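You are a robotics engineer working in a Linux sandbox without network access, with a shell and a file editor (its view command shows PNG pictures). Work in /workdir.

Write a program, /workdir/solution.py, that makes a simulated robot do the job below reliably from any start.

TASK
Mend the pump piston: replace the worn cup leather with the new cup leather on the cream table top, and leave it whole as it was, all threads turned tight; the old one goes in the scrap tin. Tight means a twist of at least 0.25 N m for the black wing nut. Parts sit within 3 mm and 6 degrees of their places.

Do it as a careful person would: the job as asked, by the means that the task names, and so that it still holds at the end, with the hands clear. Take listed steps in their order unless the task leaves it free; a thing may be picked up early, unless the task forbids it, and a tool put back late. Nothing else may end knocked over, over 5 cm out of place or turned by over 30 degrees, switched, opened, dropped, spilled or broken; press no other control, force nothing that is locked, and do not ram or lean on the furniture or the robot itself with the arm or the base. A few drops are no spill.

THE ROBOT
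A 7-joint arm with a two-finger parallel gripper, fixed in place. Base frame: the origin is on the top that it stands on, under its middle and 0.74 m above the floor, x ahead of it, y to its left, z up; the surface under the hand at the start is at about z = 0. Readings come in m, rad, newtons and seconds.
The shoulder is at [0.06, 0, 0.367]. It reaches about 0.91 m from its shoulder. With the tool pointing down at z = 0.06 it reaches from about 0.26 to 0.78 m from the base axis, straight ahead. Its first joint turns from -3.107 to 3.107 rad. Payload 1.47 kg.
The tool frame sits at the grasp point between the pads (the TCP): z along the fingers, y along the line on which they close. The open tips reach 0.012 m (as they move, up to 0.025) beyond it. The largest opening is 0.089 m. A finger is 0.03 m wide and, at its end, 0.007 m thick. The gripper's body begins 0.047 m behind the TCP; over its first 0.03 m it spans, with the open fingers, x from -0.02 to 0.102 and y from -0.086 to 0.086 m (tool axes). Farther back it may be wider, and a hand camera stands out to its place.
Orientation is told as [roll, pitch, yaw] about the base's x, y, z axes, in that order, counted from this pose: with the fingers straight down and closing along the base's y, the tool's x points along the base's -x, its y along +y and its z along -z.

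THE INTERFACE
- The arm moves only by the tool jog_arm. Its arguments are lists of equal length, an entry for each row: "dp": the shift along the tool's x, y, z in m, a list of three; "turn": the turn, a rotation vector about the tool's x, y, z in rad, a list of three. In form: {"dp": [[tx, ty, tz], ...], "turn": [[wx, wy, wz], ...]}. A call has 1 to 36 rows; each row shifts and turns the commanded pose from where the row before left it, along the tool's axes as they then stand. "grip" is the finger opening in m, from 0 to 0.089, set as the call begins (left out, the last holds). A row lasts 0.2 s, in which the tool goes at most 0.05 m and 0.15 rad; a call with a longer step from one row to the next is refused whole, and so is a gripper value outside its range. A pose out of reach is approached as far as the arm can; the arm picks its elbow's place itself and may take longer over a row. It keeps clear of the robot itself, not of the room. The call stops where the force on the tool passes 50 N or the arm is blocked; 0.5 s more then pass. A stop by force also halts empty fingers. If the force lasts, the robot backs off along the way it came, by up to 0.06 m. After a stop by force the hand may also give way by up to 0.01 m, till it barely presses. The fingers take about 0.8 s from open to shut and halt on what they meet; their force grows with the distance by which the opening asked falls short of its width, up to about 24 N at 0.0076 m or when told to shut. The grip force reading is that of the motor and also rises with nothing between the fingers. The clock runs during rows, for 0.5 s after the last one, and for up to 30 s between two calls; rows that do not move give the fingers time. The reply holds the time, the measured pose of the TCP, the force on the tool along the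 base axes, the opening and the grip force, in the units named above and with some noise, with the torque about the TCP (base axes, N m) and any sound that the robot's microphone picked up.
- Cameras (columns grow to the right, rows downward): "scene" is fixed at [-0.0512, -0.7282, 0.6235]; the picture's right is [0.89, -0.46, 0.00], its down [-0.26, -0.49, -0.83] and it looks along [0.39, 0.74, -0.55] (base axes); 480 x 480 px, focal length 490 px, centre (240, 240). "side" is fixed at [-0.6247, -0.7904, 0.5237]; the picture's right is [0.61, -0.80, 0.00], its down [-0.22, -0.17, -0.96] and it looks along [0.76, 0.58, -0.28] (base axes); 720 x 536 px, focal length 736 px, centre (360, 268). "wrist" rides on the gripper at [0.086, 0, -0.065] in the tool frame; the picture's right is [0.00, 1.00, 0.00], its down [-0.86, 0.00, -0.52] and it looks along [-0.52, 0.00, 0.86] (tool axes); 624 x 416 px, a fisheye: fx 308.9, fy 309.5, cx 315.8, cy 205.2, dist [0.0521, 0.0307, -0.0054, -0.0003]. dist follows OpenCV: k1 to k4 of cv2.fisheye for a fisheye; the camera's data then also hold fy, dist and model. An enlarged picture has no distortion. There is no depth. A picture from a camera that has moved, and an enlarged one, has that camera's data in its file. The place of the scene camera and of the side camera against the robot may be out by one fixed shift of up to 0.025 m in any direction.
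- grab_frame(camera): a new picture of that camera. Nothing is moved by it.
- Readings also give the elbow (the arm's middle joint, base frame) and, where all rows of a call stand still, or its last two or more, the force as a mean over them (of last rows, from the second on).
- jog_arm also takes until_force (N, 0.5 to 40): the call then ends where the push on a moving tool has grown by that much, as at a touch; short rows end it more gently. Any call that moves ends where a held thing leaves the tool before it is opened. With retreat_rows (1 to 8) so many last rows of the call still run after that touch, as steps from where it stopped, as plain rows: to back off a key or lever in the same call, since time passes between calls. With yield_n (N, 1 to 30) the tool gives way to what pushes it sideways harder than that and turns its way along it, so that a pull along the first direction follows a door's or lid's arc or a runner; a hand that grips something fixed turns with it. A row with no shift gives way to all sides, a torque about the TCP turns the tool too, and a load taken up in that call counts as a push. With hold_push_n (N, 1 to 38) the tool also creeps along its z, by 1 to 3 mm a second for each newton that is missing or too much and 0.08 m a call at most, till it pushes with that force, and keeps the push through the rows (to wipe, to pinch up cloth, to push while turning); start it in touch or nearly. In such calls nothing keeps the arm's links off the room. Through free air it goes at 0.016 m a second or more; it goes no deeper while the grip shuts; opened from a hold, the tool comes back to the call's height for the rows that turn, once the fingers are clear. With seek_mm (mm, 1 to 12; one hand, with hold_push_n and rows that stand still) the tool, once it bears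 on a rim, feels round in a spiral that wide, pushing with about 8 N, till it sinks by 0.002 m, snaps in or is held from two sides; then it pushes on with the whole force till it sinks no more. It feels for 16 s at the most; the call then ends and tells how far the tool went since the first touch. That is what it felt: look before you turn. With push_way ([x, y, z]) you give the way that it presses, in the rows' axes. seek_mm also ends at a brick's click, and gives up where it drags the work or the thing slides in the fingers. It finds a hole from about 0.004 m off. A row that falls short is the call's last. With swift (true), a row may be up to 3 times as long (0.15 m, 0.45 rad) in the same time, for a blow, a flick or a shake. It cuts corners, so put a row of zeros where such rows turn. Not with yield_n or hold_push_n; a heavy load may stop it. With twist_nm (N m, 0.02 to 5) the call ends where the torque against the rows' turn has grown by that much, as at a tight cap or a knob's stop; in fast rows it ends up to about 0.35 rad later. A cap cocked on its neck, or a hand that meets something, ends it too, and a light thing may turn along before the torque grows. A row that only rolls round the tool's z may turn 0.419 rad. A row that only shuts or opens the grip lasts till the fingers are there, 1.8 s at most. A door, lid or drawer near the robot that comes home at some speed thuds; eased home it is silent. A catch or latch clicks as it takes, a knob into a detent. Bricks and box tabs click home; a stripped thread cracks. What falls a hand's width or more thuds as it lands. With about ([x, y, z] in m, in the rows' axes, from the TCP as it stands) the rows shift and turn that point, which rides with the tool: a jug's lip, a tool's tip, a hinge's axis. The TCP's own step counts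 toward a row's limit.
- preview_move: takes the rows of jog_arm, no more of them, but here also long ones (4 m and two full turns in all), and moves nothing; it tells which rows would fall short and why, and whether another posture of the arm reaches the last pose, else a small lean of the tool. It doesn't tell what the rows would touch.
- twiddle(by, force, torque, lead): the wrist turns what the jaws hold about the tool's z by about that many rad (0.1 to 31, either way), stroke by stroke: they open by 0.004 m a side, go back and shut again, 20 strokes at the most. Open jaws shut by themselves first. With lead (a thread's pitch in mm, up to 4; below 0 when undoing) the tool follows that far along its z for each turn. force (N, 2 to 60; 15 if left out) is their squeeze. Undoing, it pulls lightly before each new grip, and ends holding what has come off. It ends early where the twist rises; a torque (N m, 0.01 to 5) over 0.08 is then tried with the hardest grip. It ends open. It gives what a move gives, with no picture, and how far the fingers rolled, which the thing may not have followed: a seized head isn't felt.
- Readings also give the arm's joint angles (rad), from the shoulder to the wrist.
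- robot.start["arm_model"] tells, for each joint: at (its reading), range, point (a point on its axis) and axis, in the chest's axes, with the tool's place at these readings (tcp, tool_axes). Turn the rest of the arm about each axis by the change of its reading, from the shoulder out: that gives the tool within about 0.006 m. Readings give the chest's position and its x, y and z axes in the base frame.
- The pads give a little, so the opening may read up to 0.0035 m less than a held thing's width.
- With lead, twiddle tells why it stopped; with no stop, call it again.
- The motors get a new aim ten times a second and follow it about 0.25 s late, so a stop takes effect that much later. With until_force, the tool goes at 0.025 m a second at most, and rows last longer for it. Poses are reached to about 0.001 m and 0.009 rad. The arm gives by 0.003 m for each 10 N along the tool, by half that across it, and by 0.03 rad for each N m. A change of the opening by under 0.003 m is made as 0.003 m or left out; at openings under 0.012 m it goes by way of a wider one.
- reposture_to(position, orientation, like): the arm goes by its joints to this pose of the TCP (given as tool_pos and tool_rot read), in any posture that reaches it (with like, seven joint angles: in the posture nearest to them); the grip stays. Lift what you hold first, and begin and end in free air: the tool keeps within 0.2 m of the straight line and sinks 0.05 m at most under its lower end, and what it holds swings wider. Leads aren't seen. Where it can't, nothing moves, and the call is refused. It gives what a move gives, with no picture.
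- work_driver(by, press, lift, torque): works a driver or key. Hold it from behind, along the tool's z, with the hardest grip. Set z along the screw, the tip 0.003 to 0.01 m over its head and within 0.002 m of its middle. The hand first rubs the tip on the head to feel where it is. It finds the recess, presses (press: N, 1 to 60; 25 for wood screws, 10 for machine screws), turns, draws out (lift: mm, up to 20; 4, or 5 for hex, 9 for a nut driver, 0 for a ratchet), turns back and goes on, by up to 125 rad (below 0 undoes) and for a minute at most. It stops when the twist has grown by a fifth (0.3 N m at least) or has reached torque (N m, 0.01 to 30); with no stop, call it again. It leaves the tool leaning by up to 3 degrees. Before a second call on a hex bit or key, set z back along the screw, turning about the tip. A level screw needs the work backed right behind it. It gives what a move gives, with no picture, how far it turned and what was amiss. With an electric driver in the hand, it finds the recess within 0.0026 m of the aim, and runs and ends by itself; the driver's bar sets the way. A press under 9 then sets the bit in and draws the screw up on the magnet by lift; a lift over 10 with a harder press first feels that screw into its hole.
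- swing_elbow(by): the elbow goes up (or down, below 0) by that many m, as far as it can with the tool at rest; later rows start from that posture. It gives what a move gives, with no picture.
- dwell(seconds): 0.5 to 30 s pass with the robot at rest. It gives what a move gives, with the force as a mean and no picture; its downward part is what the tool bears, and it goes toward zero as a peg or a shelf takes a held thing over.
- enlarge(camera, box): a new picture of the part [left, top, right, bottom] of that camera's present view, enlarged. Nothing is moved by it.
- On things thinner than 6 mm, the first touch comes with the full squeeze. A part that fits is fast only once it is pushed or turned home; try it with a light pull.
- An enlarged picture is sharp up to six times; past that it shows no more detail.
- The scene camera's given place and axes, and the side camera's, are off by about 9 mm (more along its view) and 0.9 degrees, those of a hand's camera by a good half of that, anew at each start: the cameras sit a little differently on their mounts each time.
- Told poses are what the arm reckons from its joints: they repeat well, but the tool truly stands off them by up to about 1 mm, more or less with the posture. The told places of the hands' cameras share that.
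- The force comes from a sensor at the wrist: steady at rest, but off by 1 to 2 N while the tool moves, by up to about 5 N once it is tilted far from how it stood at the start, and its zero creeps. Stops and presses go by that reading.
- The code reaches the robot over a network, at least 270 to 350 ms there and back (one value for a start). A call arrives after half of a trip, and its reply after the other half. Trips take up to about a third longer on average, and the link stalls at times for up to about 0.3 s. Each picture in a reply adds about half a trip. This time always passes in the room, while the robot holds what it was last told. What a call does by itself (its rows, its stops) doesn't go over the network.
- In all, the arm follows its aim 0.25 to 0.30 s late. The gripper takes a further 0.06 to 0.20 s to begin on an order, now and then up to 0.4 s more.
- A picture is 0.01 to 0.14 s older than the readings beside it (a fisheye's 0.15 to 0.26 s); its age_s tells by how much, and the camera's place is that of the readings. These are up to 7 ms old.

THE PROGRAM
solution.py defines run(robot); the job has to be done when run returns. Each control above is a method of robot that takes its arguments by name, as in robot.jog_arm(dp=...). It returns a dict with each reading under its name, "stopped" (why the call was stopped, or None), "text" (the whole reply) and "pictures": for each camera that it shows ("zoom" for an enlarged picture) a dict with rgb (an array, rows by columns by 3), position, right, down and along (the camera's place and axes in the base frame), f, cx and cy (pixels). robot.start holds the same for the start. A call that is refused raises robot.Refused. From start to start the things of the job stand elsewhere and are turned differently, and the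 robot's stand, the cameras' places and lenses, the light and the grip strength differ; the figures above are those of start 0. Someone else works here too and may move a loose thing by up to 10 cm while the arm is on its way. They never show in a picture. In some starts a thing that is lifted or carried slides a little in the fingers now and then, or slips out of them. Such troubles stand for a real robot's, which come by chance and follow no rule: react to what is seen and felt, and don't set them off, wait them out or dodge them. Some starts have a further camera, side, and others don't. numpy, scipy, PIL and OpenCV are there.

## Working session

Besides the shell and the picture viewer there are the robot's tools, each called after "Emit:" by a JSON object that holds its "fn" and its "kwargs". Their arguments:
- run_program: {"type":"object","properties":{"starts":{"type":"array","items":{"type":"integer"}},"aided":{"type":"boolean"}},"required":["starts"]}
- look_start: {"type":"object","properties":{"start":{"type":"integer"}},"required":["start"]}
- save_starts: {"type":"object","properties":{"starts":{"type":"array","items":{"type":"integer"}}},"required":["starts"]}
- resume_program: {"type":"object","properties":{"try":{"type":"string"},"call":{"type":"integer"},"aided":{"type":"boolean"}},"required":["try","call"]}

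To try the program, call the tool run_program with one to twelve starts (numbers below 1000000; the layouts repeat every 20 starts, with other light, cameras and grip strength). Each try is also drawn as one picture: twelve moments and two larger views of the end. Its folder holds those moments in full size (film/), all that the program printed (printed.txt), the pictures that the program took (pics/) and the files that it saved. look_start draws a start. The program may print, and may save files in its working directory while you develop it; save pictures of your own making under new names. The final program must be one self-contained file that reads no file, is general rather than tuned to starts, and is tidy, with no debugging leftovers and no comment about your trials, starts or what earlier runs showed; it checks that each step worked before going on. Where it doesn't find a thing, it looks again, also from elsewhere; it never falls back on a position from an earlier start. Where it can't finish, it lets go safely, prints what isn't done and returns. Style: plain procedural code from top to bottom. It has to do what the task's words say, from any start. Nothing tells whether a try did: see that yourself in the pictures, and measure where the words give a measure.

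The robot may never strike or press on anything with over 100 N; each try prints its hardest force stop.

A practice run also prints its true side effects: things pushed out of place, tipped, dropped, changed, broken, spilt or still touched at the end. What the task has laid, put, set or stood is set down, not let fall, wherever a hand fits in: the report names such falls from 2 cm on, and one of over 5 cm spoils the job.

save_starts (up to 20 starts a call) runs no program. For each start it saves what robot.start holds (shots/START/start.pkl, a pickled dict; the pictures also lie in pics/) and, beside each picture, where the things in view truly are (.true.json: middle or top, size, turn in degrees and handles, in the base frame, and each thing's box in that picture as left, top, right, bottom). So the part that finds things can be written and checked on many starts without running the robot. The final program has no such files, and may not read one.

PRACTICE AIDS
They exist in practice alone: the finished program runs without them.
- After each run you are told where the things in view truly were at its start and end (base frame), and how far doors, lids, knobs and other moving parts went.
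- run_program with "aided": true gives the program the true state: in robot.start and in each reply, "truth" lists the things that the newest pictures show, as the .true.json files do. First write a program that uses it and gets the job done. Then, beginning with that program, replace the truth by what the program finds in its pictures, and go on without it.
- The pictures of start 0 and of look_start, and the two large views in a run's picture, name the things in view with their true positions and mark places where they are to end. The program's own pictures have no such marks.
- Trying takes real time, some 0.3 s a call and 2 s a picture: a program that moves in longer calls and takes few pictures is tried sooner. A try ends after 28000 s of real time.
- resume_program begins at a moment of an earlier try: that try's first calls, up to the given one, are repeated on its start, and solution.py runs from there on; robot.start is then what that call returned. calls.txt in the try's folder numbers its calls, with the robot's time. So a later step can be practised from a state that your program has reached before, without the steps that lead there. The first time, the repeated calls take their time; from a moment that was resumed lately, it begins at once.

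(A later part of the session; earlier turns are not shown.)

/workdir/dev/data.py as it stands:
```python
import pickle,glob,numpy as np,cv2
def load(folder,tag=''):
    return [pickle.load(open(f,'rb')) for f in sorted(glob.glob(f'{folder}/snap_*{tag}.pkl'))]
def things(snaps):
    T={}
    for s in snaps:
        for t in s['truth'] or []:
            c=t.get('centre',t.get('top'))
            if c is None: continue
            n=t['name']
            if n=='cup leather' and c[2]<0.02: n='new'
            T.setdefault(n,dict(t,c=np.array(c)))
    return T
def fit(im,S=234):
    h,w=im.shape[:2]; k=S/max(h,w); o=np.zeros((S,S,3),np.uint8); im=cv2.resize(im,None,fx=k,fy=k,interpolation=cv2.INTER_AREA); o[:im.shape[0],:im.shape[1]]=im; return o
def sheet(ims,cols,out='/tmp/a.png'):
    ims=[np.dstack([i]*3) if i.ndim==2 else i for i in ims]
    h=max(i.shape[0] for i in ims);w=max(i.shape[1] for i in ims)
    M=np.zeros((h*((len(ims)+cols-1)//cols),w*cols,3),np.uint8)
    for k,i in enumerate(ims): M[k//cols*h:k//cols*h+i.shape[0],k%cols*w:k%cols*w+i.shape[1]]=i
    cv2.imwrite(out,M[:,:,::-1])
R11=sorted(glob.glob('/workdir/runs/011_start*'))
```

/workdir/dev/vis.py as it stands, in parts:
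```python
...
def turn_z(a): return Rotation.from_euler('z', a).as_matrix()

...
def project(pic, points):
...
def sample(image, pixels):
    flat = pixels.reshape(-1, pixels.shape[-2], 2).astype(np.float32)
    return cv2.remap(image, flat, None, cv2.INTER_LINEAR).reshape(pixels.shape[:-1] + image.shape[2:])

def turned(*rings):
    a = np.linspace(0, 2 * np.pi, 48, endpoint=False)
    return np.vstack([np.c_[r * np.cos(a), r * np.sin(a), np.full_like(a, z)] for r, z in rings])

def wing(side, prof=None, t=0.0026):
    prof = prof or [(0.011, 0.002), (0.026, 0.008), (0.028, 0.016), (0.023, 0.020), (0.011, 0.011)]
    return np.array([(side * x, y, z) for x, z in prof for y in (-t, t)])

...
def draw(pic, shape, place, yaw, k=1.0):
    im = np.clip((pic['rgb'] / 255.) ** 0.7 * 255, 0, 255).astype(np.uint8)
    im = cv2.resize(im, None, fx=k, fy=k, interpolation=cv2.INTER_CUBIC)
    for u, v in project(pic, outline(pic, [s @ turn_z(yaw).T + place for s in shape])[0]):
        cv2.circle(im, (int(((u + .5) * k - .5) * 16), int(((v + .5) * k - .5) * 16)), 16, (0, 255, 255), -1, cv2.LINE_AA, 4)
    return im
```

View /tmp/a.png

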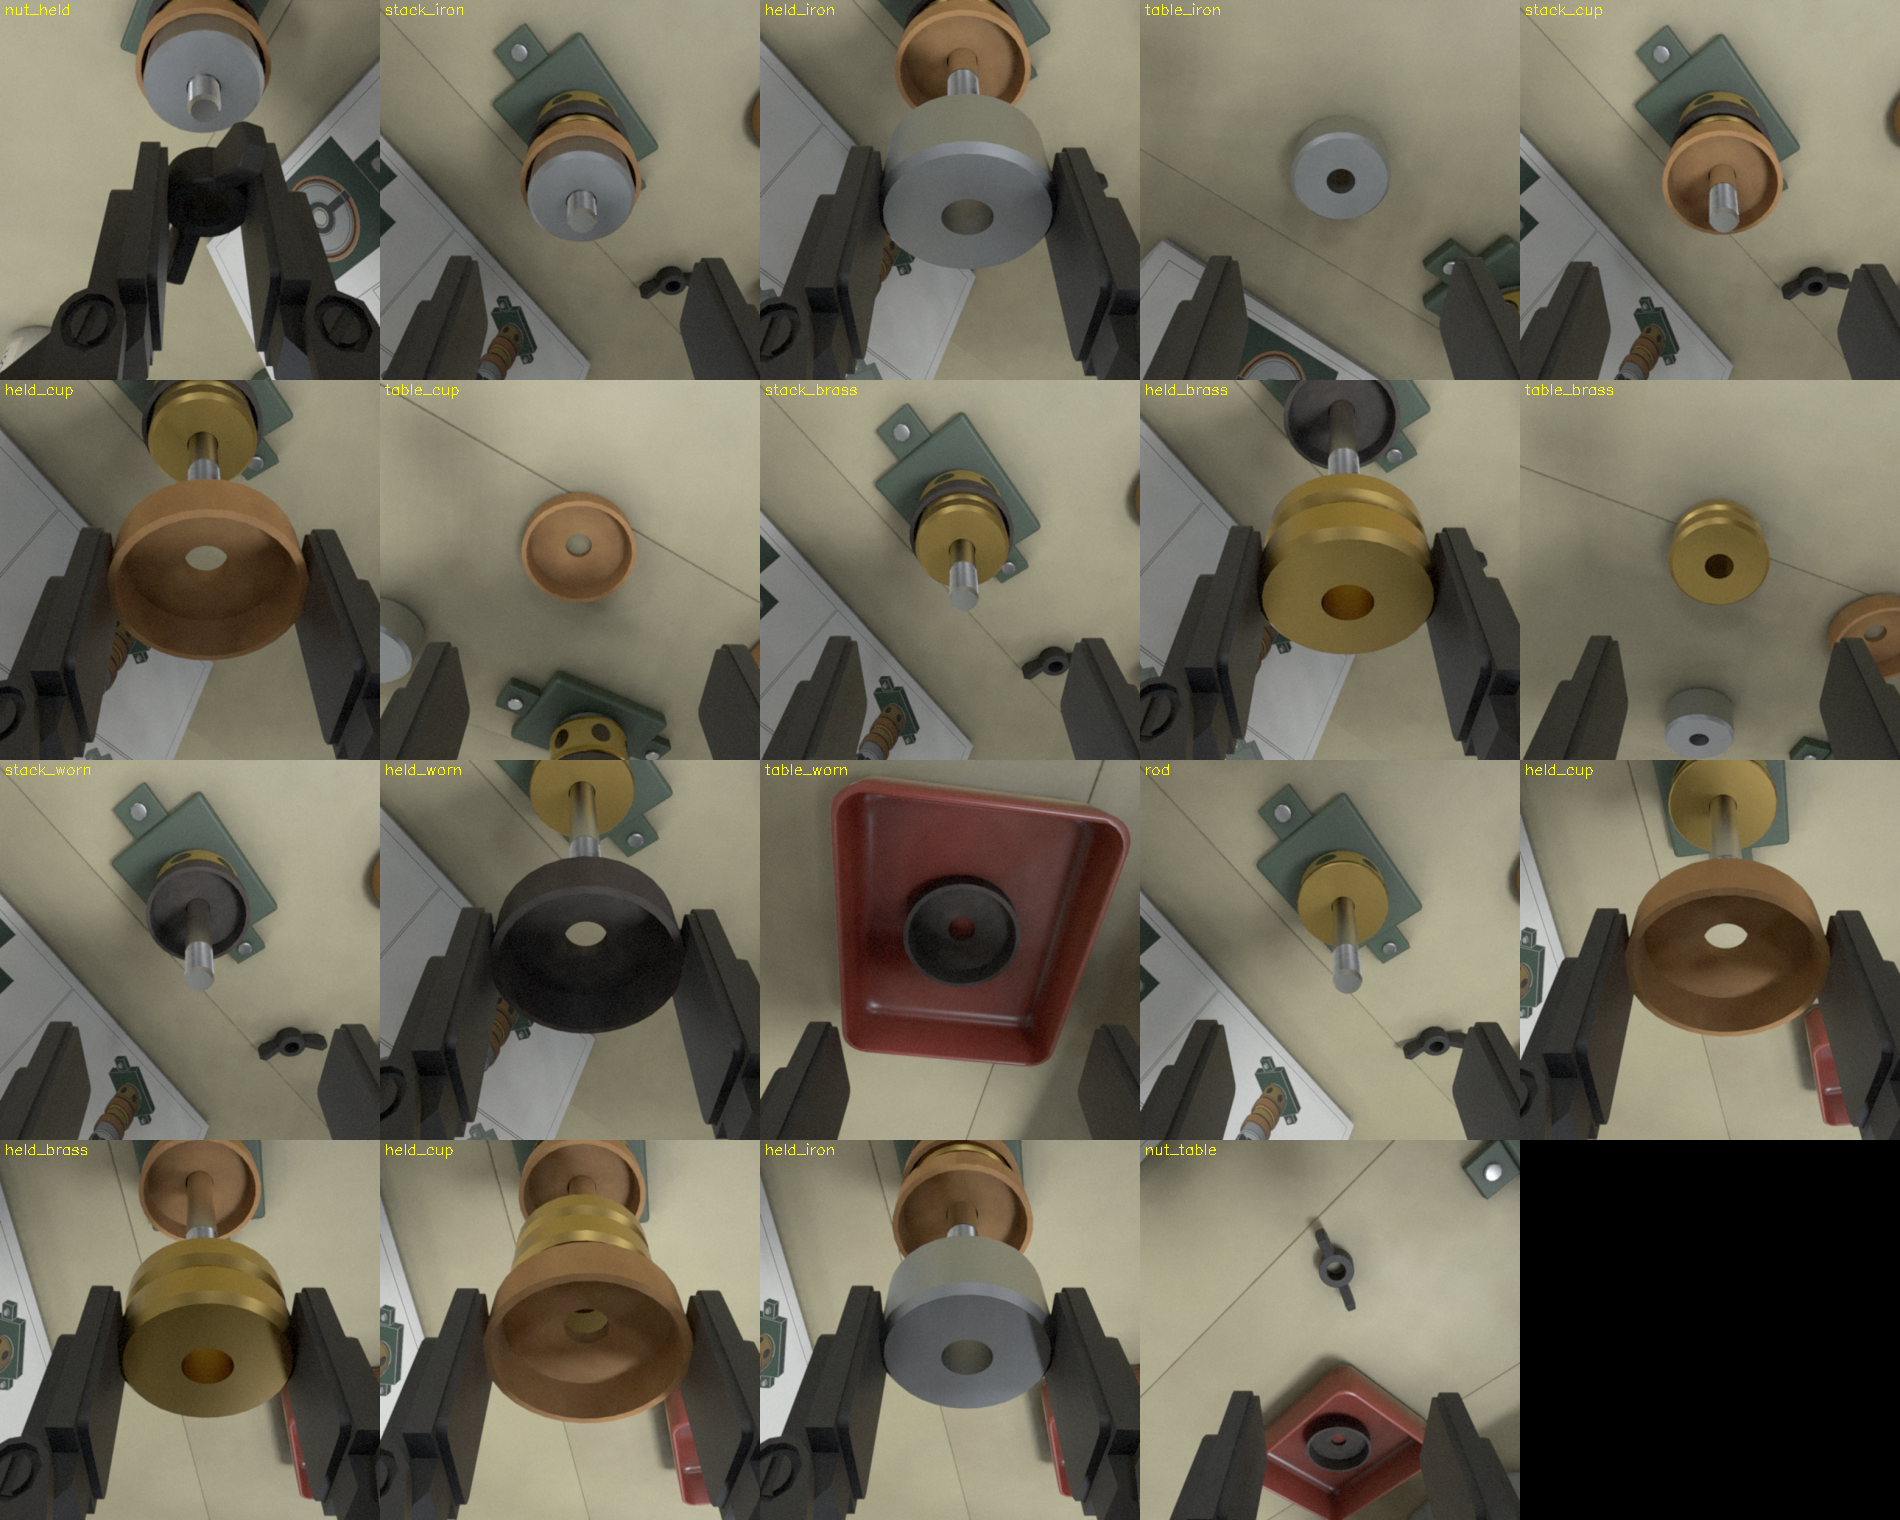

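```bash
cd /workdir && ls runs && for r in 008_start0 009_start0; do echo == $r; sed -n '/^def run/,$p' runs/$r/solution.py; cut -c1-210 runs/$r/printed.txt | tail -62; done
```

```text
002_start0
003_start0
004_start0
005_start0
006_start0
007_start0
008_start0
009_start0
010_start21
010_start22
010_start25
010_start27
010_start29
010_start32
010_start34
010_start37
011_start41
011_start43
011_start44
011_start45
011_start46
011_start48
011_start49
011_start50
011_start52
011_start54
011_start57
011_start59
== 008_start0
def run(robot):
    begin(robot)
    c=np.array([0.34,-0.25]); a=azi(c)
    for name,zb,gz,w,spot,off in [('cup leather',0.04,0.0075,0.056,[0.221,-0.172],0.0),('brass spacer',0.044,0.013,0.046,[0.201,-0.441],0.001),('cup leather',0.070,0.0055,0.056,[0.22,-0.33],0.002),('iron keeper',0.074,0.013,0.046,[0.329,-0.401],0.003)]:
        hs=azi(spot)-1.0
        go([*spot,0.17],hs,0,grip=w+0.016)
        exact([*spot,gz+ext(w)+0.012],hs)
        r=go([*spot,gz+ext(w)],hs,0,until_force=5,step=0.004); show(r,'at '+name)
        r=grip(0.0 if w<0.05 else 0.050,3); show(r,'shut'); print(r['grasp_force'])
        dz=S['p'][2]
        go([*spot,0.125+dz])
        h=a-1.0
        go([*c,0.125+dz],h,0)
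        snap('held_'+name.split()[0],HAND); print([t['centre'] for t in truth(name,LOG[-1])])
        exact([c[0]+off,c[1],0.116+dz],h,step=0.02)
        r=rel([[0,0,0.002]]*7,until_force=4); show(r,'probe')
        if r['stopped']:
            r=rel([Z]*3,hold_push_n=8,seek_mm=5); show(r,'seek'); print(r['text'])
        n=int((S['p'][2]-zb-dz+0.004)/0.004)+1
        r=rel([[0,0,0.004]]*n,until_force=8); show(r,'seat'); print('seat err',S['p'][2]-zb-dz)
        r=grip(w+0.016); go([*c,0.17])
        print(tr(name))
    spot=[0.36,-0.09]
    h=np.radians(-22)-np.pi/8-np.pi/2*0
    go([*spot,0.17],h,0,grip=0.05)
    snap('nut_table',[170,60,460,350])
    exact([*spot,0.04],h); r=go([*spot,0.0275],h,0,until_force=5,step=0.004); show(r,'at nut')
    r=grip(0.0,3); show(r,'shut'); dz=S['p'][2]
    go([*spot,0.125+dz]); h=a+2.6
    go([*c,0.125+dz],h,0); print(tr('black wing nut'))
    exact([c[0],c[1],0.116+dz],h,step=0.02)
    r=rel([[0,0,0.002]]*7,until_force=4); show(r,'probe'); print('nut foot',S['p'][2]-dz, tr('black wing nut'))
    r=rel([[0,0,0.002]]+[Z]*3); show(r,'push')
    for k in range(6):
        r=rel([[0,0,0.000875/8,np.pi/8]]*2+[Z]*2); show(r,'turn'); print(tr('black wing nut'))
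        r=rel([[0,0,-0.005]]+[Z]*3); show(r,'pull')
        r=rel([[0,0,0.005]]+[Z]*3); show(r,'push')
joints allow a turn about the tool's z of: [1.92, -4.887]
the tool went since the first touch: [-0.0024, 0.0017, -0.0499]
chest position: [-0.0, 0.0001, 0.3668]
chest axes: [[1.0, 0.0, 0.0], [0.0, 1.0, 0.0], [0.0, 0.0, 1.0]]
stopped in row 3: it sank and bears again, or is held from two sides; the commanded pose is now the measured one
seat 324.3 [0.34, -0.2482, 0.0886] [0.002, 0.012, 1.41] F [-0.3, 0.1, 0.2] M [-0.02, -0.03, 0.01] w 0.0524 stopped in row 1: the force on the tool changed by as much as was asked; the commanded pose now lies on
seat err -0.008300000000000009
[([0.34, -0.25, 0.048], 24.0, 0), ([0.34, -0.25, 0.078], -88.0, 0)]
at iron keeper 334.1 [0.3292, -0.4004, 0.0362] [-0.001, 0.003, 1.164] F [-0.3, 0.0, 0.5] M [0.0, -0.04, 0.01] w 0.0619 
shut 336.0 [0.3292, -0.4004, 0.0364] [-0.001, 0.003, 1.164] F [-0.26, 0.06, 0.62] M [0.0, -0.06, 0.01] w 0.0455 
23.9
[[0.34, -0.25, 0.137]]
probe 342.7 [0.3434, -0.2493, 0.1495] [0.0, -0.007, 1.414] F [-0.4, 0.1, -2.0] M [-0.02, -0.06, 0.01] w 0.0455 stopped in row 4: the force on the tool changed by as much as was asked; the commanded pose now lie
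seek 349.9 [0.3405, -0.2493, 0.1101] [0.0, -0.003, 1.414] F [-0.65, 0.12, 2.33] M [0.0, -0.06, 0.01] w 0.0452 stopped in row 3: it sank and bears again, or is held from two sides; the commanded pose is now the 
time: 349.9
tool_pos: [0.3405, -0.2493, 0.1101]
tool_rot: [0.0, -0.003, 1.414]
force: [-0.4, 0.1, -1.8]
mean force: [-0.65, 0.12, 2.33]
ft_torque: [0.0, -0.06, 0.01]
gripper_width: 0.0452
grasp_force: 23.2
joint angles: [0.972, -0.876, -1.791, 2.484, -1.236, 0.915, 1.847]
elbow: [-0.029, -0.2209, 0.5459]
joints allow a turn about the tool's z of: [1.92, -4.887]
the tool went since the first touch: [-0.0033, -0.0001, -0.039]
chest position: [-0.0, 0.0001, 0.3668]
chest axes: [[1.0, 0.0, 0.0], [0.0, 1.0, 0.0], [0.0, 0.0, 1.0]]
stopped in row 3: it sank and bears again, or is held from two sides; the commanded pose is now the measured one
seat 351.3 [0.3407, -0.2497, 0.11] [0.0, -0.003, 1.414] F [-0.4, 0.0, -2.2] M [0.0, -0.05, 0.01] w 0.0452 stopped in row 1: the force on the tool changed by as much as was asked; the commanded pose now lies on 
seat err -0.0003999999999999976
[([0.341, -0.25, 0.086], -86.0, 0)]
at nut 360.9 [0.3607, -0.0894, 0.0282] [0.002, 0.005, 2.369] F [-0.3, 0.0, 0.4] M [0.0, -0.04, 0.01] w 0.05 
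shut 363.0 [0.3607, -0.0896, 0.0283] [0.002, 0.005, 2.365] F [-0.22, 0.11, 0.35] M [-0.01, -0.03, 0.01] w 0.0212 
[([0.341, -0.254, 0.134], 130.0, 0)]
probe 374.1 [0.3407, -0.25, 0.1409] [-0.002, -0.003, -1.272] F [-0.2, -0.1, 0.4] M [0.02, -0.04, 0.01] w 0.0212 stopped in row 4: the force on the tool changed by as much as was asked; the commanded pose now li
nut foot 0.1126 [([0.341, -0.253, 0.123], 130.0, 1)]
push 376.3 [0.3407, -0.25, 0.1409] [-0.002, -0.002, -1.272] F [-1.87, 0.5, 5.12] M [0.06, 0.02, 0.02] w 0.0212 
turn 378.0 [0.341, -0.2508, 0.1404] [0.0, 0.0, -2.059] F [-1.86, -0.82, 5.83] M [-0.01, 0.04, 0.02] w 0.0212 
[([0.34, -0.254, 0.123], 85.0, 0)]
pull 380.2 [0.34, -0.2504, 0.1435] [0.002, 0.002, -2.056] F [-0.28, 0.17, -0.51] M [0.0, -0.03, 0.01] w 0.0212 
push 381.9 [0.34, -0.2507, 0.1406] [0.0, 0.002, -2.054] F [-1.66, 0.42, 3.65] M [0.03, 0.01, 0.01] w 0.0212 
turn 383.6 [0.3414, -0.2509, 0.1405] [0.002, -0.002, -2.843] F [-0.73, -0.68, 4.72] M [-0.02, -0.02, 0.01] w 0.0212 
[([0.34, -0.253, 0.123], 40.0, 1)]
pull 385.8 [0.3401, -0.2499, 0.1434] [0.0, -0.002, -2.842] F [-0.26, 0.01, -0.54] M [0.0, -0.03, 0.01] w 0.0212 
push 387.5 [0.3402, -0.2502, 0.1405] [0.0, -0.004, -2.84] F [-2.47, 0.81, 5.13] M [0.05, 0.03, 0.02] w 0.0212 
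turn 389.2 [0.341, -0.2497, 0.1386] [-0.002, -0.002, 2.656] F [1.71, 0.76, 0.81] M [0.02, -0.12, 0.0] w 0.0212 
[([0.339, -0.25, 0.121], -5.0, 1)]
pull 391.4 [0.3409, -0.2504, 0.1431] [-0.002, -0.002, 2.656] F [-0.28, 0.07, -0.54] M [-0.02, -0.04, 0.01] w 0.0212 
push 393.1 [0.3411, -0.2499, 0.1383] [-0.004, -0.002, 2.656] F [0.36, 0.78, -0.17] M [0.02, -0.06, 0.01] w 0.0212 
turn 394.7 [0.3404, -0.2505, 0.1374] [0.0, -0.004, 1.871] F [-0.21, 0.04, -0.42] M [-0.02, -0.04, 0.01] w 0.0212 
[([0.34, -0.25, 0.12], -50.0, 1)]
pull 397.0 [0.3408, -0.2503, 0.1427] [-0.002, -0.004, 1.871] F [-0.29, 0.07, -0.5] M [0.0, -0.02, 0.01] w 0.0212 
push 398.6 [0.3404, -0.2503, 0.1379] [-0.002, -0.004, 1.871] F [-0.26, 0.02, -0.59] M [0.0, -0.03, 0.01] w 0.0212 
turn 400.3 [0.3396, -0.2502, 0.1374] [0.007, 0.0, 1.086] F [-2.69, -0.84, -0.66] M [-0.04, 0.04, 0.01] w 0.0212 
[([0.341, -0.25, 0.12], -95.0, 1)]
pull 402.5 [0.3404, -0.2501, 0.1428] [0.003, -0.002, 1.089] F [-0.27, 0.12, -0.45] M [-0.02, -0.03, 0.01] w 0.0212 
push 404.2 [0.3398, -0.2502, 0.1373] [0.005, 0.0, 1.089] F [-2.02, -0.39, -0.56] M [-0.04, 0.01, 0.01] w 0.0212 
turn 405.9 [0.3386, -0.2493, 0.137] [0.007, 0.002, 0.305] F [-5.76, 0.44, -0.13] M [0.0, 0.1, 0.01] w 0.0212 
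[([0.341, -0.25, 0.119], -140.0, 1)]
pull 408.1 [0.3403, -0.2505, 0.1426] [0.005, -0.002, 0.299] F [-0.22, 0.02, -0.52] M [-0.03, -0.01, 0.01] w 0.0212 
push 409.8 [0.3407, -0.2504, 0.1401] [0.007, -0.002, 0.298] F [-2.49, 1.05, 6.6] M [0.04, 0.06, 0.02] w 0.0212 
== 009_start0
def run(robot):
    begin(robot)
    c=np.array([0.34,-0.25]); a=azi(c)
    show(S['r'],'begin')
    r=rel([Z]*3,hold_push_n=6,seek_mm=5); show(r,'seek'); print(tr('black wing nut'))
    for k in range(4):
        r=rel([[0,0,0,np.pi/16]]*2+[Z]*2,hold_push_n=5); show(r,'turn'); print(tr('black wing nut'))
        r=rel([[0,0,-0.004]]+[Z]*3); show(r,'pull')
        r=rel([[0,0,0.004]]+[Z]*3); show(r,'push')
    r=grip(0.068); print(tr('black wing nut'))
    for k in range(20):
        t=tr('black wing nut')[0]
        h=np.radians(t[1])-np.pi/8
        while h<a-0.3: h+=np.pi
        while h>a+np.pi-0.3: h-=np.pi
        exact([*c,t[0][2]+0.0175],h)
        r=rel([Z]+[[0,0,0.000875/16,np.pi/16]]*16+[Z]*2,grip=0.0,twist_nm=0.3); show(r,'turn'); print(tr('black wing nut'))
        if r['stopped']: break
        grip(0.068)
    for k in range(25):
        r=rel([[0,0,0,0.04]]); show(r,'more')
        if 'crack' in r['text'] or 'sound' in r['text']: print(r['text']); break
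    print(tr('black wing nut'))
    grip(0.068); go([*c,0.2])
push 429.7 [0.3382, -0.248, 0.1351] [-0.005, -0.014, -0.492] F [0.54, 3.06, 1.0] M [0.08, -0.06, 0.01] w 0.0212 
turn 430.9 [0.3381, -0.2482, 0.1349] [0.009, -0.012, -0.642] F [1.2, 6.3, 3.6] M [0.15, -0.12, 0.06] w 0.0212 
[([0.34, -0.25, 0.118], 166.0, 0)]
pull 433.1 [0.3382, -0.248, 0.1349] [0.004, -0.012, -0.649] F [4.14, 2.47, -6.93] M [0.09, -0.16, 0.06] w 0.0212 
push 434.8 [0.3382, -0.2481, 0.1349] [0.003, -0.012, -0.648] F [0.88, 6.02, 3.04] M [0.0, -0.03, 0.0] w 0.0212 
turn 435.9 [0.3382, -0.2481, 0.1349] [0.004, -0.014, -0.651] F [3.7, 6.9, 2.3] M [-0.01, 0.0, 0.06] w 0.0212 
[([0.34, -0.25, 0.118], 166.0, 0)]
pull 438.1 [0.3382, -0.2481, 0.1349] [0.004, -0.014, -0.654] F [7.1, 3.39, -8.02] M [-0.04, -0.1, 0.04] w 0.0212 
push 439.8 [0.3381, -0.2481, 0.1349] [0.005, -0.014, -0.654] F [4.74, 6.36, -0.23] M [-0.03, -0.02, 0.04] w 0.0212 
[([0.34, -0.25, 0.118], 165.0, 0)]
turn 455.7 [0.339, -0.2491, 0.1346] [0.003, 0.0, -0.656] F [-2.09, 3.35, 3.69] M [0.05, 0.09, 0.03] w 0.0212 
[([0.34, -0.25, 0.117], -15.0, 0)]
turn 471.3 [0.3394, -0.2492, 0.1331] [0.005, 0.002, -0.656] F [-1.05, 3.36, 1.0] M [-0.11, 0.1, 0.06] w 0.0212 
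[([0.34, -0.25, 0.116], 165.0, 0)]
turn 488.0 [0.3393, -0.2491, 0.1327] [0.003, 0.002, -0.651] F [2.34, 4.59, 0.47] M [-0.09, -0.04, 0.06] w 0.0212 
[([0.34, -0.25, 0.116], -15.0, 0)]
turn 503.2 [0.3389, -0.2486, 0.1327] [0.006, 0.008, -0.658] F [-3.28, 6.01, 4.92] M [0.03, 0.05, 0.06] w 0.0212 
[([0.34, -0.25, 0.115], 165.0, 0)]
turn 518.8 [0.3394, -0.2492, 0.1312] [0.007, 0.003, -0.653] F [1.11, 2.32, -0.05] M [-0.15, -0.03, 0.05] w 0.0212 
[([0.34, -0.25, 0.114], -15.0, 0)]
turn 534.6 [0.3389, -0.2489, 0.1304] [0.008, 0.009, -0.656] F [-2.07, 2.67, 3.47] M [0.0, 0.01, 0.06] w 0.0212 
[([0.34, -0.25, 0.113], 165.0, 0)]
turn 550.8 [0.339, -0.2488, 0.1297] [0.003, 0.003, -0.651] F [-1.75, 4.38, 2.65] M [0.01, 0.04, 0.02] w 0.0212 
[([0.34, -0.25, 0.112], -15.0, 0)]
turn 566.5 [0.3397, -0.2494, 0.1282] [0.005, -0.002, -0.658] F [0.11, 2.84, 2.7] M [-0.14, -0.01, 0.06] w 0.0212 
[([0.34, -0.25, 0.111], 165.0, 0)]
turn 581.9 [0.3389, -0.2487, 0.1281] [0.008, 0.005, -0.658] F [-2.86, 5.39, 3.49] M [-0.05, 0.12, 0.02] w 0.0212 
[([0.34, -0.25, 0.11], -15.0, 0)]
turn 597.6 [0.3394, -0.2491, 0.1266] [0.003, 0.002, -0.66] F [-2.01, 3.08, 1.68] M [-0.07, 0.15, 0.04] w 0.0212 
[([0.34, -0.25, 0.109], 165.0, 0)]
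turn 611.7 [0.3388, -0.2486, 0.1249] [0.0, 0.005, -0.647] F [-0.68, 4.17, 1.82] M [-0.05, 0.1, 0.06] w 0.0212 
[([0.34, -0.25, 0.109], -14.0, 0)]
turn 628.1 [0.3393, -0.2488, 0.1251] [0.002, 0.002, -0.637] F [-2.87, 1.93, 3.39] M [0.02, 0.06, 0.22] w 0.0212 
[([0.34, -0.25, 0.108], 167.0, 0)]
turn 640.0 [0.3403, -0.2495, 0.1254] [0.003, -0.002, 2.461] F [1.5, 0.7, -0.1] M [-0.04, -0.06, -0.19] w 0.022 stopped in row 3: the torque grew by the amount asked; the commanded pose is now the measured one
[([0.34, -0.25, 0.108], 159.0, 0)]
more 641.6 [0.3402, -0.2493, 0.1255] [0.003, -0.002, 2.43] F [0.4, 0.1, -0.1] M [-0.02, -0.04, -0.03] w 0.0216 
more 642.7 [0.3401, -0.2493, 0.1255] [0.003, -0.002, 2.395] F [-0.4, 0.0, 0.0] M [-0.03, -0.04, 0.17] w 0.0212 
more 643.8 [0.3402, -0.2494, 0.1255] [0.003, -0.004, 2.359] F [-0.7, -0.1, 0.6] M [-0.06, 0.0, 0.34] w 0.0212 
more 644.8 [0.3402, -0.2494, 0.1255] [0.002, -0.004, 2.32] F [-1.3, 0.0, 0.6] M [0.0, -0.07, 0.45] w 0.0216 
more 645.9 [0.3401, -0.2493, 0.1255] [0.004, -0.004, 2.291] F [-1.8, 0.5, 2.4] M [0.01, 0.32, 0.7] w 0.022 
more 647.0 [0.3401, -0.2492, 0.1254] [0.004, -0.005, 2.264] F [-4.1, 0.5, 3.3] M [0.01, -0.06, 1.07] w 0.0229 
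more 648.0 [0.3401, -0.2492, 0.1254] [0.005, -0.007, 2.22] F [-1.2, -0.2, 2.4] M [0.1, 0.48, 0.95] w 0.0229 
more 649.1 [0.3401, -0.2492, 0.1254] [0.005, -0.005, 2.19] F [-1.6, -0.7, -0.1] M [-0.06, -0.08, 1.34] w 0.0232 
more 650.2 [0.3402, -0.2492, 0.1254] [0.004, -0.004, 2.152] F [-1.5, -0.7, -0.2] M [-0.12, -0.28, 1.35] w 0.0236 
more 651.3 [0.3406, -0.2494, 0.1253] [0.005, -0.005, 2.11] F [-2.2, -0.4, 1.4] M [-0.02, 0.03, 1.39] w 0.0252 
more 652.4 [0.3406, -0.2494, 0.1253] [0.007, -0.007, 2.076] F [-1.8, -0.7, 0.3] M [-0.11, -0.24, 1.5] w 0.0259 
more 653.5 [0.3404, -0.2494, 0.1252] [0.005, -0.003, 2.028] F [1.6, -2.4, 0.9] M [0.07, 0.18, 1.37] w 0.0268 
more 654.5 [0.3403, -0.2494, 0.1251] [0.005, -0.002, 1.993] F [-0.4, -1.5, 0.7] M [-0.03, -0.09, 1.52] w 0.0272 
more 655.6 [0.3406, -0.2496, 0.125] [0.005, -0.004, 1.957] F [-0.4, -1.7, 0.3] M [-0.01, -0.02, 1.7] w 0.0284 
more 656.7 [0.3404, -0.2495, 0.125] [0.004, -0.002, 1.925] F [0.6, -2.1, 0.8] M [0.05, 0.12, 1.74] w 0.0295 
more 657.8 [0.3401, -0.2493, 0.1249] [0.004, -0.002, 1.885] F [-1.7, -1.4, 1.7] M [0.14, 0.33, 1.84] w 0.0311 
more 658.8 [0.3402, -0.2494, 0.1249] [0.003, -0.002, 1.853] F [-2.3, -1.8, 0.3] M [0.03, 0.09, 2.05] w 0.0324 
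more 659.9 [0.3404, -0.2495, 0.1248] [0.005, -0.002, 1.817] F [-0.4, -2.7, -0.1] M [-0.13, -0.2, 2.25] w 0.034 
more 661.0 [0.3402, -0.2493, 0.1248] [0.005, -0.001, 1.786] F [-3.5, -1.3, 2.3] M [0.1, 0.17, 2.38] w 0.0353 
more 662.1 [0.3402, -0.2496, 0.1248] [0.005, -0.002, 1.74] F [-1.8, -2.5, -0.2] M [-0.3, -0.49, 2.31] w 0.0356 
more 663.2 [0.3403, -0.2496, 0.1248] [0.005, -0.002, 1.702] F [-1.8, -2.6, -0.2] M [-0.11, -0.19, 2.41] w 0.0364 
more 664.2 [0.3406, -0.2499, 0.1247] [0.007, -0.002, 1.659] F [-1.3, -3.2, 0.0] M [-0.05, 0.05, 2.32] w 0.0376 
more 665.3 [0.341, -0.2499, 0.1245] [0.01, 0.002, 1.635] F [-0.7, -4.0, -0.2] M [0.15, 0.28, 2.76] w 0.0389 
more 666.4 [0.3411, -0.25, 0.1245] [0.009, 0.004, 1.602] F [-1.0, -3.6, -0.3] M [-0.41, -0.49, 2.85] w 0.0396 
more 667.5 [0.3412, -0.2501, 0.1245] [0.007, 0.007, 1.56] F [0.5, -5.1, 0.0] M [-0.02, 0.13, 2.97] w 0.0403 
[([0.34, -0.25, 0.108], 137.0, 0)]
```

```bash
cd /workdir && cat > /tmp/t3.py <<'E'
import sys,time; sys.path.insert(0,'/workdir/dev')
from data import *; from vis import *
np.set_printoptions(precision=2,suppress=True,linewidth=200)
def feat(p):
    L=np.log(cv2.GaussianBlur(p['rgb'].astype(np.float32),(0,0),1.0)+3)
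    return np.dstack([L[...,0]-L[...,1],L[...,1]-L[...,2],L.mean(2)])
def norm(p,t0):
    F=feat(p); F[...,0]=(F[...,0]-t0[0])/t0[1]; F[...,1]=F[...,1]/t0[1]-1
    m=(abs(F[...,0])<0.3)&(abs(F[...,1])<0.3); F[...,2]-=np.median(F[...,2][m]); return F
def tcol(sn):
    g=np.stack(np.meshgrid(np.arange(0.1,0.55,0.01),np.arange(-0.5,0.5,0.01),[0]),-1)[:,:,0]
    v=np.concatenate([sample(feat(s['pic']),project(s['pic'],g)).reshape(-1,3) for s in sn])
    m=(abs(v[:,0]-0.08)<0.2)&(v[:,1]>0.14)&(v[:,1]<0.6)&(v[:,2]>3.6)
    return np.median(v[m],0)
for f in R11:
    al=load(f); sn=al[:4]; T=things(al); t0=tcol(sn)
    def at(s,P): return np.median(sample(norm(s['pic'],t0),project(s['pic'],np.array(P))[None])[0],0)
    s=al[10]; r=al[11]
    L=T['new']['c']; c=T['valve cage']['c']*[1,1,0]; y=np.radians(T['valve cage']['yaw'])
    print(f[-2:],t0,'cup',at(r,turned((0.017,0))+L),'tin',at(al[12],turned((0.03,0),(0.015,0))+T['scrap tin']['c']),'plate',at(al[4],np.array([[x,yy,0.016] for x in(-.036,.036) for yy in (-.027,.027)])@turn_z(y).T+c),'keeper',at(al[9],turned((0.017,0.098))+c))
sn=load('runs/007_start0')+load('runs/008_start0')
t0=np.array([0.07,0.25,0])
s=sn[3]; F=feat(s['pic']); t0=np.median(F.reshape(-1,3),0); print(t0)
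for k,n in [(3,'iron keeper'),(6,'cup leather'),(9,'brass spacer'),(12,'worn cup leather'),(18,'black wing nut')]:
    s=sn[k]; F=norm(s['pic'],t0)
    u,v={3:(330,260),6:(325,310),9:(330,270),12:(330,320),18:(322,192)}[k]
    print(n,np.median(F[v-4:v+4,u-8:u+8].reshape(-1,3),0))
d=pickle.load(open('shots/0/start.pkl','rb')); print([j['range'] for j in d['arm_model']['joints']] if 'joints' in d['arm_model'] else d['arm_model'])
E
python3 /tmp/t3.py
```

```text
41 [0.14 0.28 4.3 ] cup [ 1.11  0.94 -0.33] tin [ 2.31 -0.32 -0.54] plate [-0.53 -0.39 -0.9 ] keeper [-0.32 -0.83 -0.68]
43 [0.03 0.22 4.74] cup [ 1.42  1.13 -0.45] tin [ 2.39 -0.77 -0.55] plate [-0.9  -0.47 -0.7 ] keeper [-0.31 -1.01 -0.28]
44 [0.09 0.23 4.6 ] cup [ 1.3   1.1  -0.62] tin [ 1.94 -0.89 -0.34] plate [-0.92 -0.31 -0.72] keeper [-0.28 -0.94 -0.29]
45 [0.1  0.28 4.5 ] cup [ 1.06  0.9  -0.37] tin [ 2.43 -0.44 -0.65] plate [-0.47 -0.48 -0.72] keeper [-0.35 -0.99  0.04]
46 [0.12 0.3  4.52] cup [ 1.27  1.36 -1.07] tin [ 2.29 -0.29 -0.87] plate [-0.6  -0.27 -0.66] keeper [-0.09 -0.63 -1.09]
48 [0.11 0.28 4.79] cup [ 1.17  0.99 -0.48] tin [ 1.85 -0.53 -0.37] plate [-0.52 -0.28 -0.87] keeper [-0.33 -0.94 -0.16]
49 [0.08 0.23 4.83] cup [ 1.33  1.   -0.51] tin [ 2.59 -0.69 -0.61] plate [-0.78 -0.48 -0.66] keeper [-0.38 -1.12  0.07]
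50 [0.08 0.26 4.71] cup [ 1.22  1.01 -0.52] tin [ 2.32 -0.53 -0.64] plate [-0.73 -0.47 -0.55] keeper [-0.3  -0.99 -0.3 ]
52 [0.06 0.26 4.66] cup [ 1.17  0.95 -0.53] tin [ 2.84 -0.29 -0.73] plate [-0.69 -0.41 -0.58] keeper [-0.34 -1.02  0.03]
54 [0.09 0.26 4.58] cup [ 1.31  1.24 -0.71] tin [ 2.14 -0.52 -0.69] plate [-0.45 -0.48 -0.95] keeper [-0.17 -0.89 -0.57]
57 [0.05 0.17 4.72] cup [ 1.76  1.44 -0.71] tin [ 3.14 -0.9  -0.62] plate [-1.21 -0.61 -0.78] keeper [-0.48 -1.37 -0.33]
59 [0.08 0.26 4.47] cup [ 1.17  0.9  -0.5 ] tin [ 2.42 -0.52 -0.86] plate [-0.6  -0.58 -0.89] keeper [-0.26 -0.96 -1.01]
[0.04 0.23 4.43]
iron keeper [-0.36 -1.05 -0.  ]
cup leather [ 1.39  1.26 -0.6 ]
brass spacer [ 0.72  2.61 -0.52]
worn cup leather [ 0.33 -0.56 -1.56]
black wing nut [-0.28 -1.03 -0.87]
{'at': [-1.8483, -0.91333, 1.18403, 2.19719, 0.83252, 1.45491, 2.14885], 'range': [[-3.05433, 3.05433], [-2.02458, 2.05949], [-3.05433, 3.05433], [-0.05236, 3.15905], [-3.05433, 3.05433], [-1.65806, 3.10669], [-3.05433, 3.05433]], 'point': [[0.06, 0.0, 0.0], [0.06, 0.0, 0.0], [0.1235, 0.223, 0.1791], [0.167, 0.1981, 0.1948], [0.4043, -0.0605, 0.2068], [0.4043, -0.0605, 0.2068], [0.446, -0.1239, 0.1098]], 'axis': [[0.0, 0.0, 1.0], [0.9618, -0.2739, 0.0], [0.2168, 0.7612, 0.6111], [0.5178, 0.441, -0.7331], [0.5433, -0.8314, -0.1164], [0.8373, 0.5468, 0.0023], [0.0015, 0.002, -1.0]], 'slides': [False, False, False, False, False, False, False], 'tcp': [0.4462, -0.1236, -0.04], 'tool_axes': [[-1.0, -0.0005, -0.0015], [-0.0005, 1.0, 0.002], [0.0015, 0.002, -1.0]]}
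```

```bash
cd /workdir && df -h . | tail -1; du -sh runs; ls runs/011_start41/pics | head -8; cat runs/011_start41/pics/$(ls runs/011_start41/pics | grep json | grep -v true | tail -3 | head -1); echo; cat runs/011_start4[1345]/info.txt; cat > /tmp/t4.py <<'E'
import sys,time; sys.path.insert(0,'/workdir/dev')
from data import *; from vis import *
np.set_printoptions(precision=2,suppress=True,linewidth=200)
def slab(x,y,r,z):
    a=np.linspace(0,2*np.pi,24,endpoint=False)+np.pi/24
    return np.c_[np.sign(np.cos(a))*(x-r)+r*np.cos(a),np.sign(np.sin(a))*(y-r)+r*np.sin(a),np.full(24,z)]
TIN=[slab(0.062,0.052,0.009,0.035),slab(0.065,0.055,0.012,0.035)]
KEEPER=[turned((0.0068,0.024)),turned((0.021,0.024)),turned((0.023,0.022),(0.023,0))]
SPACER=[turned((0.0068,0.026)),turned((0.021,0.026)),turned((0.023,0.024),(0.023,0.002))]
CUP=[turned((0.0065,0.004)),turned((0.025,0.015)),turned((0.028,0.015),(0.028,0.003),(0.025,0))]
NUT=[turned((0.0063,0.012)),wing(1),wing(-1),turned((0.0115,0),(0.0115,0.012))]
sn=load('runs/007_start0')+load('runs/008_start0')
ims=[]
for k,n,sh in [(2,'iron keeper',KEEPER),(8,'brass spacer',SPACER),(5,'cup leather',CUP),(0,'black wing nut',NUT),(12,'scrap tin',TIN),(3,'iron keeper',KEEPER)]:
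    s=sn[k]; ts=[t for t in s['truth'] if t['name']==n]; t=max(ts,key=lambda t:t.get('centre',[0,0,0])[2])
    c=np.array(t.get('centre',t.get('top'))); c[2]=t['foot_top_z'][0] if 'foot_top_z' in t else 0; y=np.radians(t['yaw'])
    p,yw,sc=fit(s['pic'],sh,c,0.009,0.01,[y-0.05,y+0.05]); print(n,(p-c)*1000,sc)
    ims.append(draw(s['pic'],sh,p,yw,1))
sheet(ims,3)
E
python3 /tmp/t4.py
```

```text
/dev/vda        252G  2.0G   80G   3% /
463M	runs
000_scene.json
000_scene.png
000_side.json
000_side.png
000_wrist.json
000_wrist.png
005_wrist.json
005_wrist.png
{"position": [0.2171, -0.2411, 0.2247], "right": [-0.7064, -0.7078, -0.0036], "down": [-0.6078, 0.604, 0.5155], "along": [-0.3628, 0.3663, -0.8569], "f": 1149.5, "cx": 304.9, "cy": 507.7, "age_s": 0.258}
[[-1.374, -0.204, 0.061, 1.99, 0.014, 1.354, 1.492], [-1.063, -0.609, -0.208], [-0.466, -0.602, 0.014], [0.094, -0.621, 0.276], [0.681, -0.691, 0.483]][[0.093, -0.204, -0.045, 1.991, -0.01, 1.351, -1.491], [0.529, -0.733, 0.599], [-0.054, -0.641, 0.391], [-0.625, -0.613, 0.155], [-1.192, -0.597, -0.094]][[-0.709, -0.202, 0.017, 1.99, 0.005, 1.353, 1.496], [-0.796, -0.665, -0.433], [-0.229, -0.607, -0.195], [0.335, -0.599, 0.061], [0.935, -0.625, 0.278]][[1.583, -0.202, 0.056, 1.991, 0.012, 1.353, -1.503], [1.087, -0.602, 0.145], [0.51, -0.604, -0.099], [-0.066, -0.637, -0.335], [-0.618, -0.716, -0.571]]iron keeper [-6.39 -1.04  8.24] 0.6388154614049641
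brass spacer [-6.58 -1.18  8.33] 0.8177177169429266
cup leather [-3.82  2.06  3.31] 0.3645280599677028
black wing nut [1.66 5.64 7.1 ] 0.39836164356226317
scrap tin [-4.01 -3.86  7.15] 0.8092525792460912
iron keeper [-6.28  0.81  9.77] 0.6954445381704917
```

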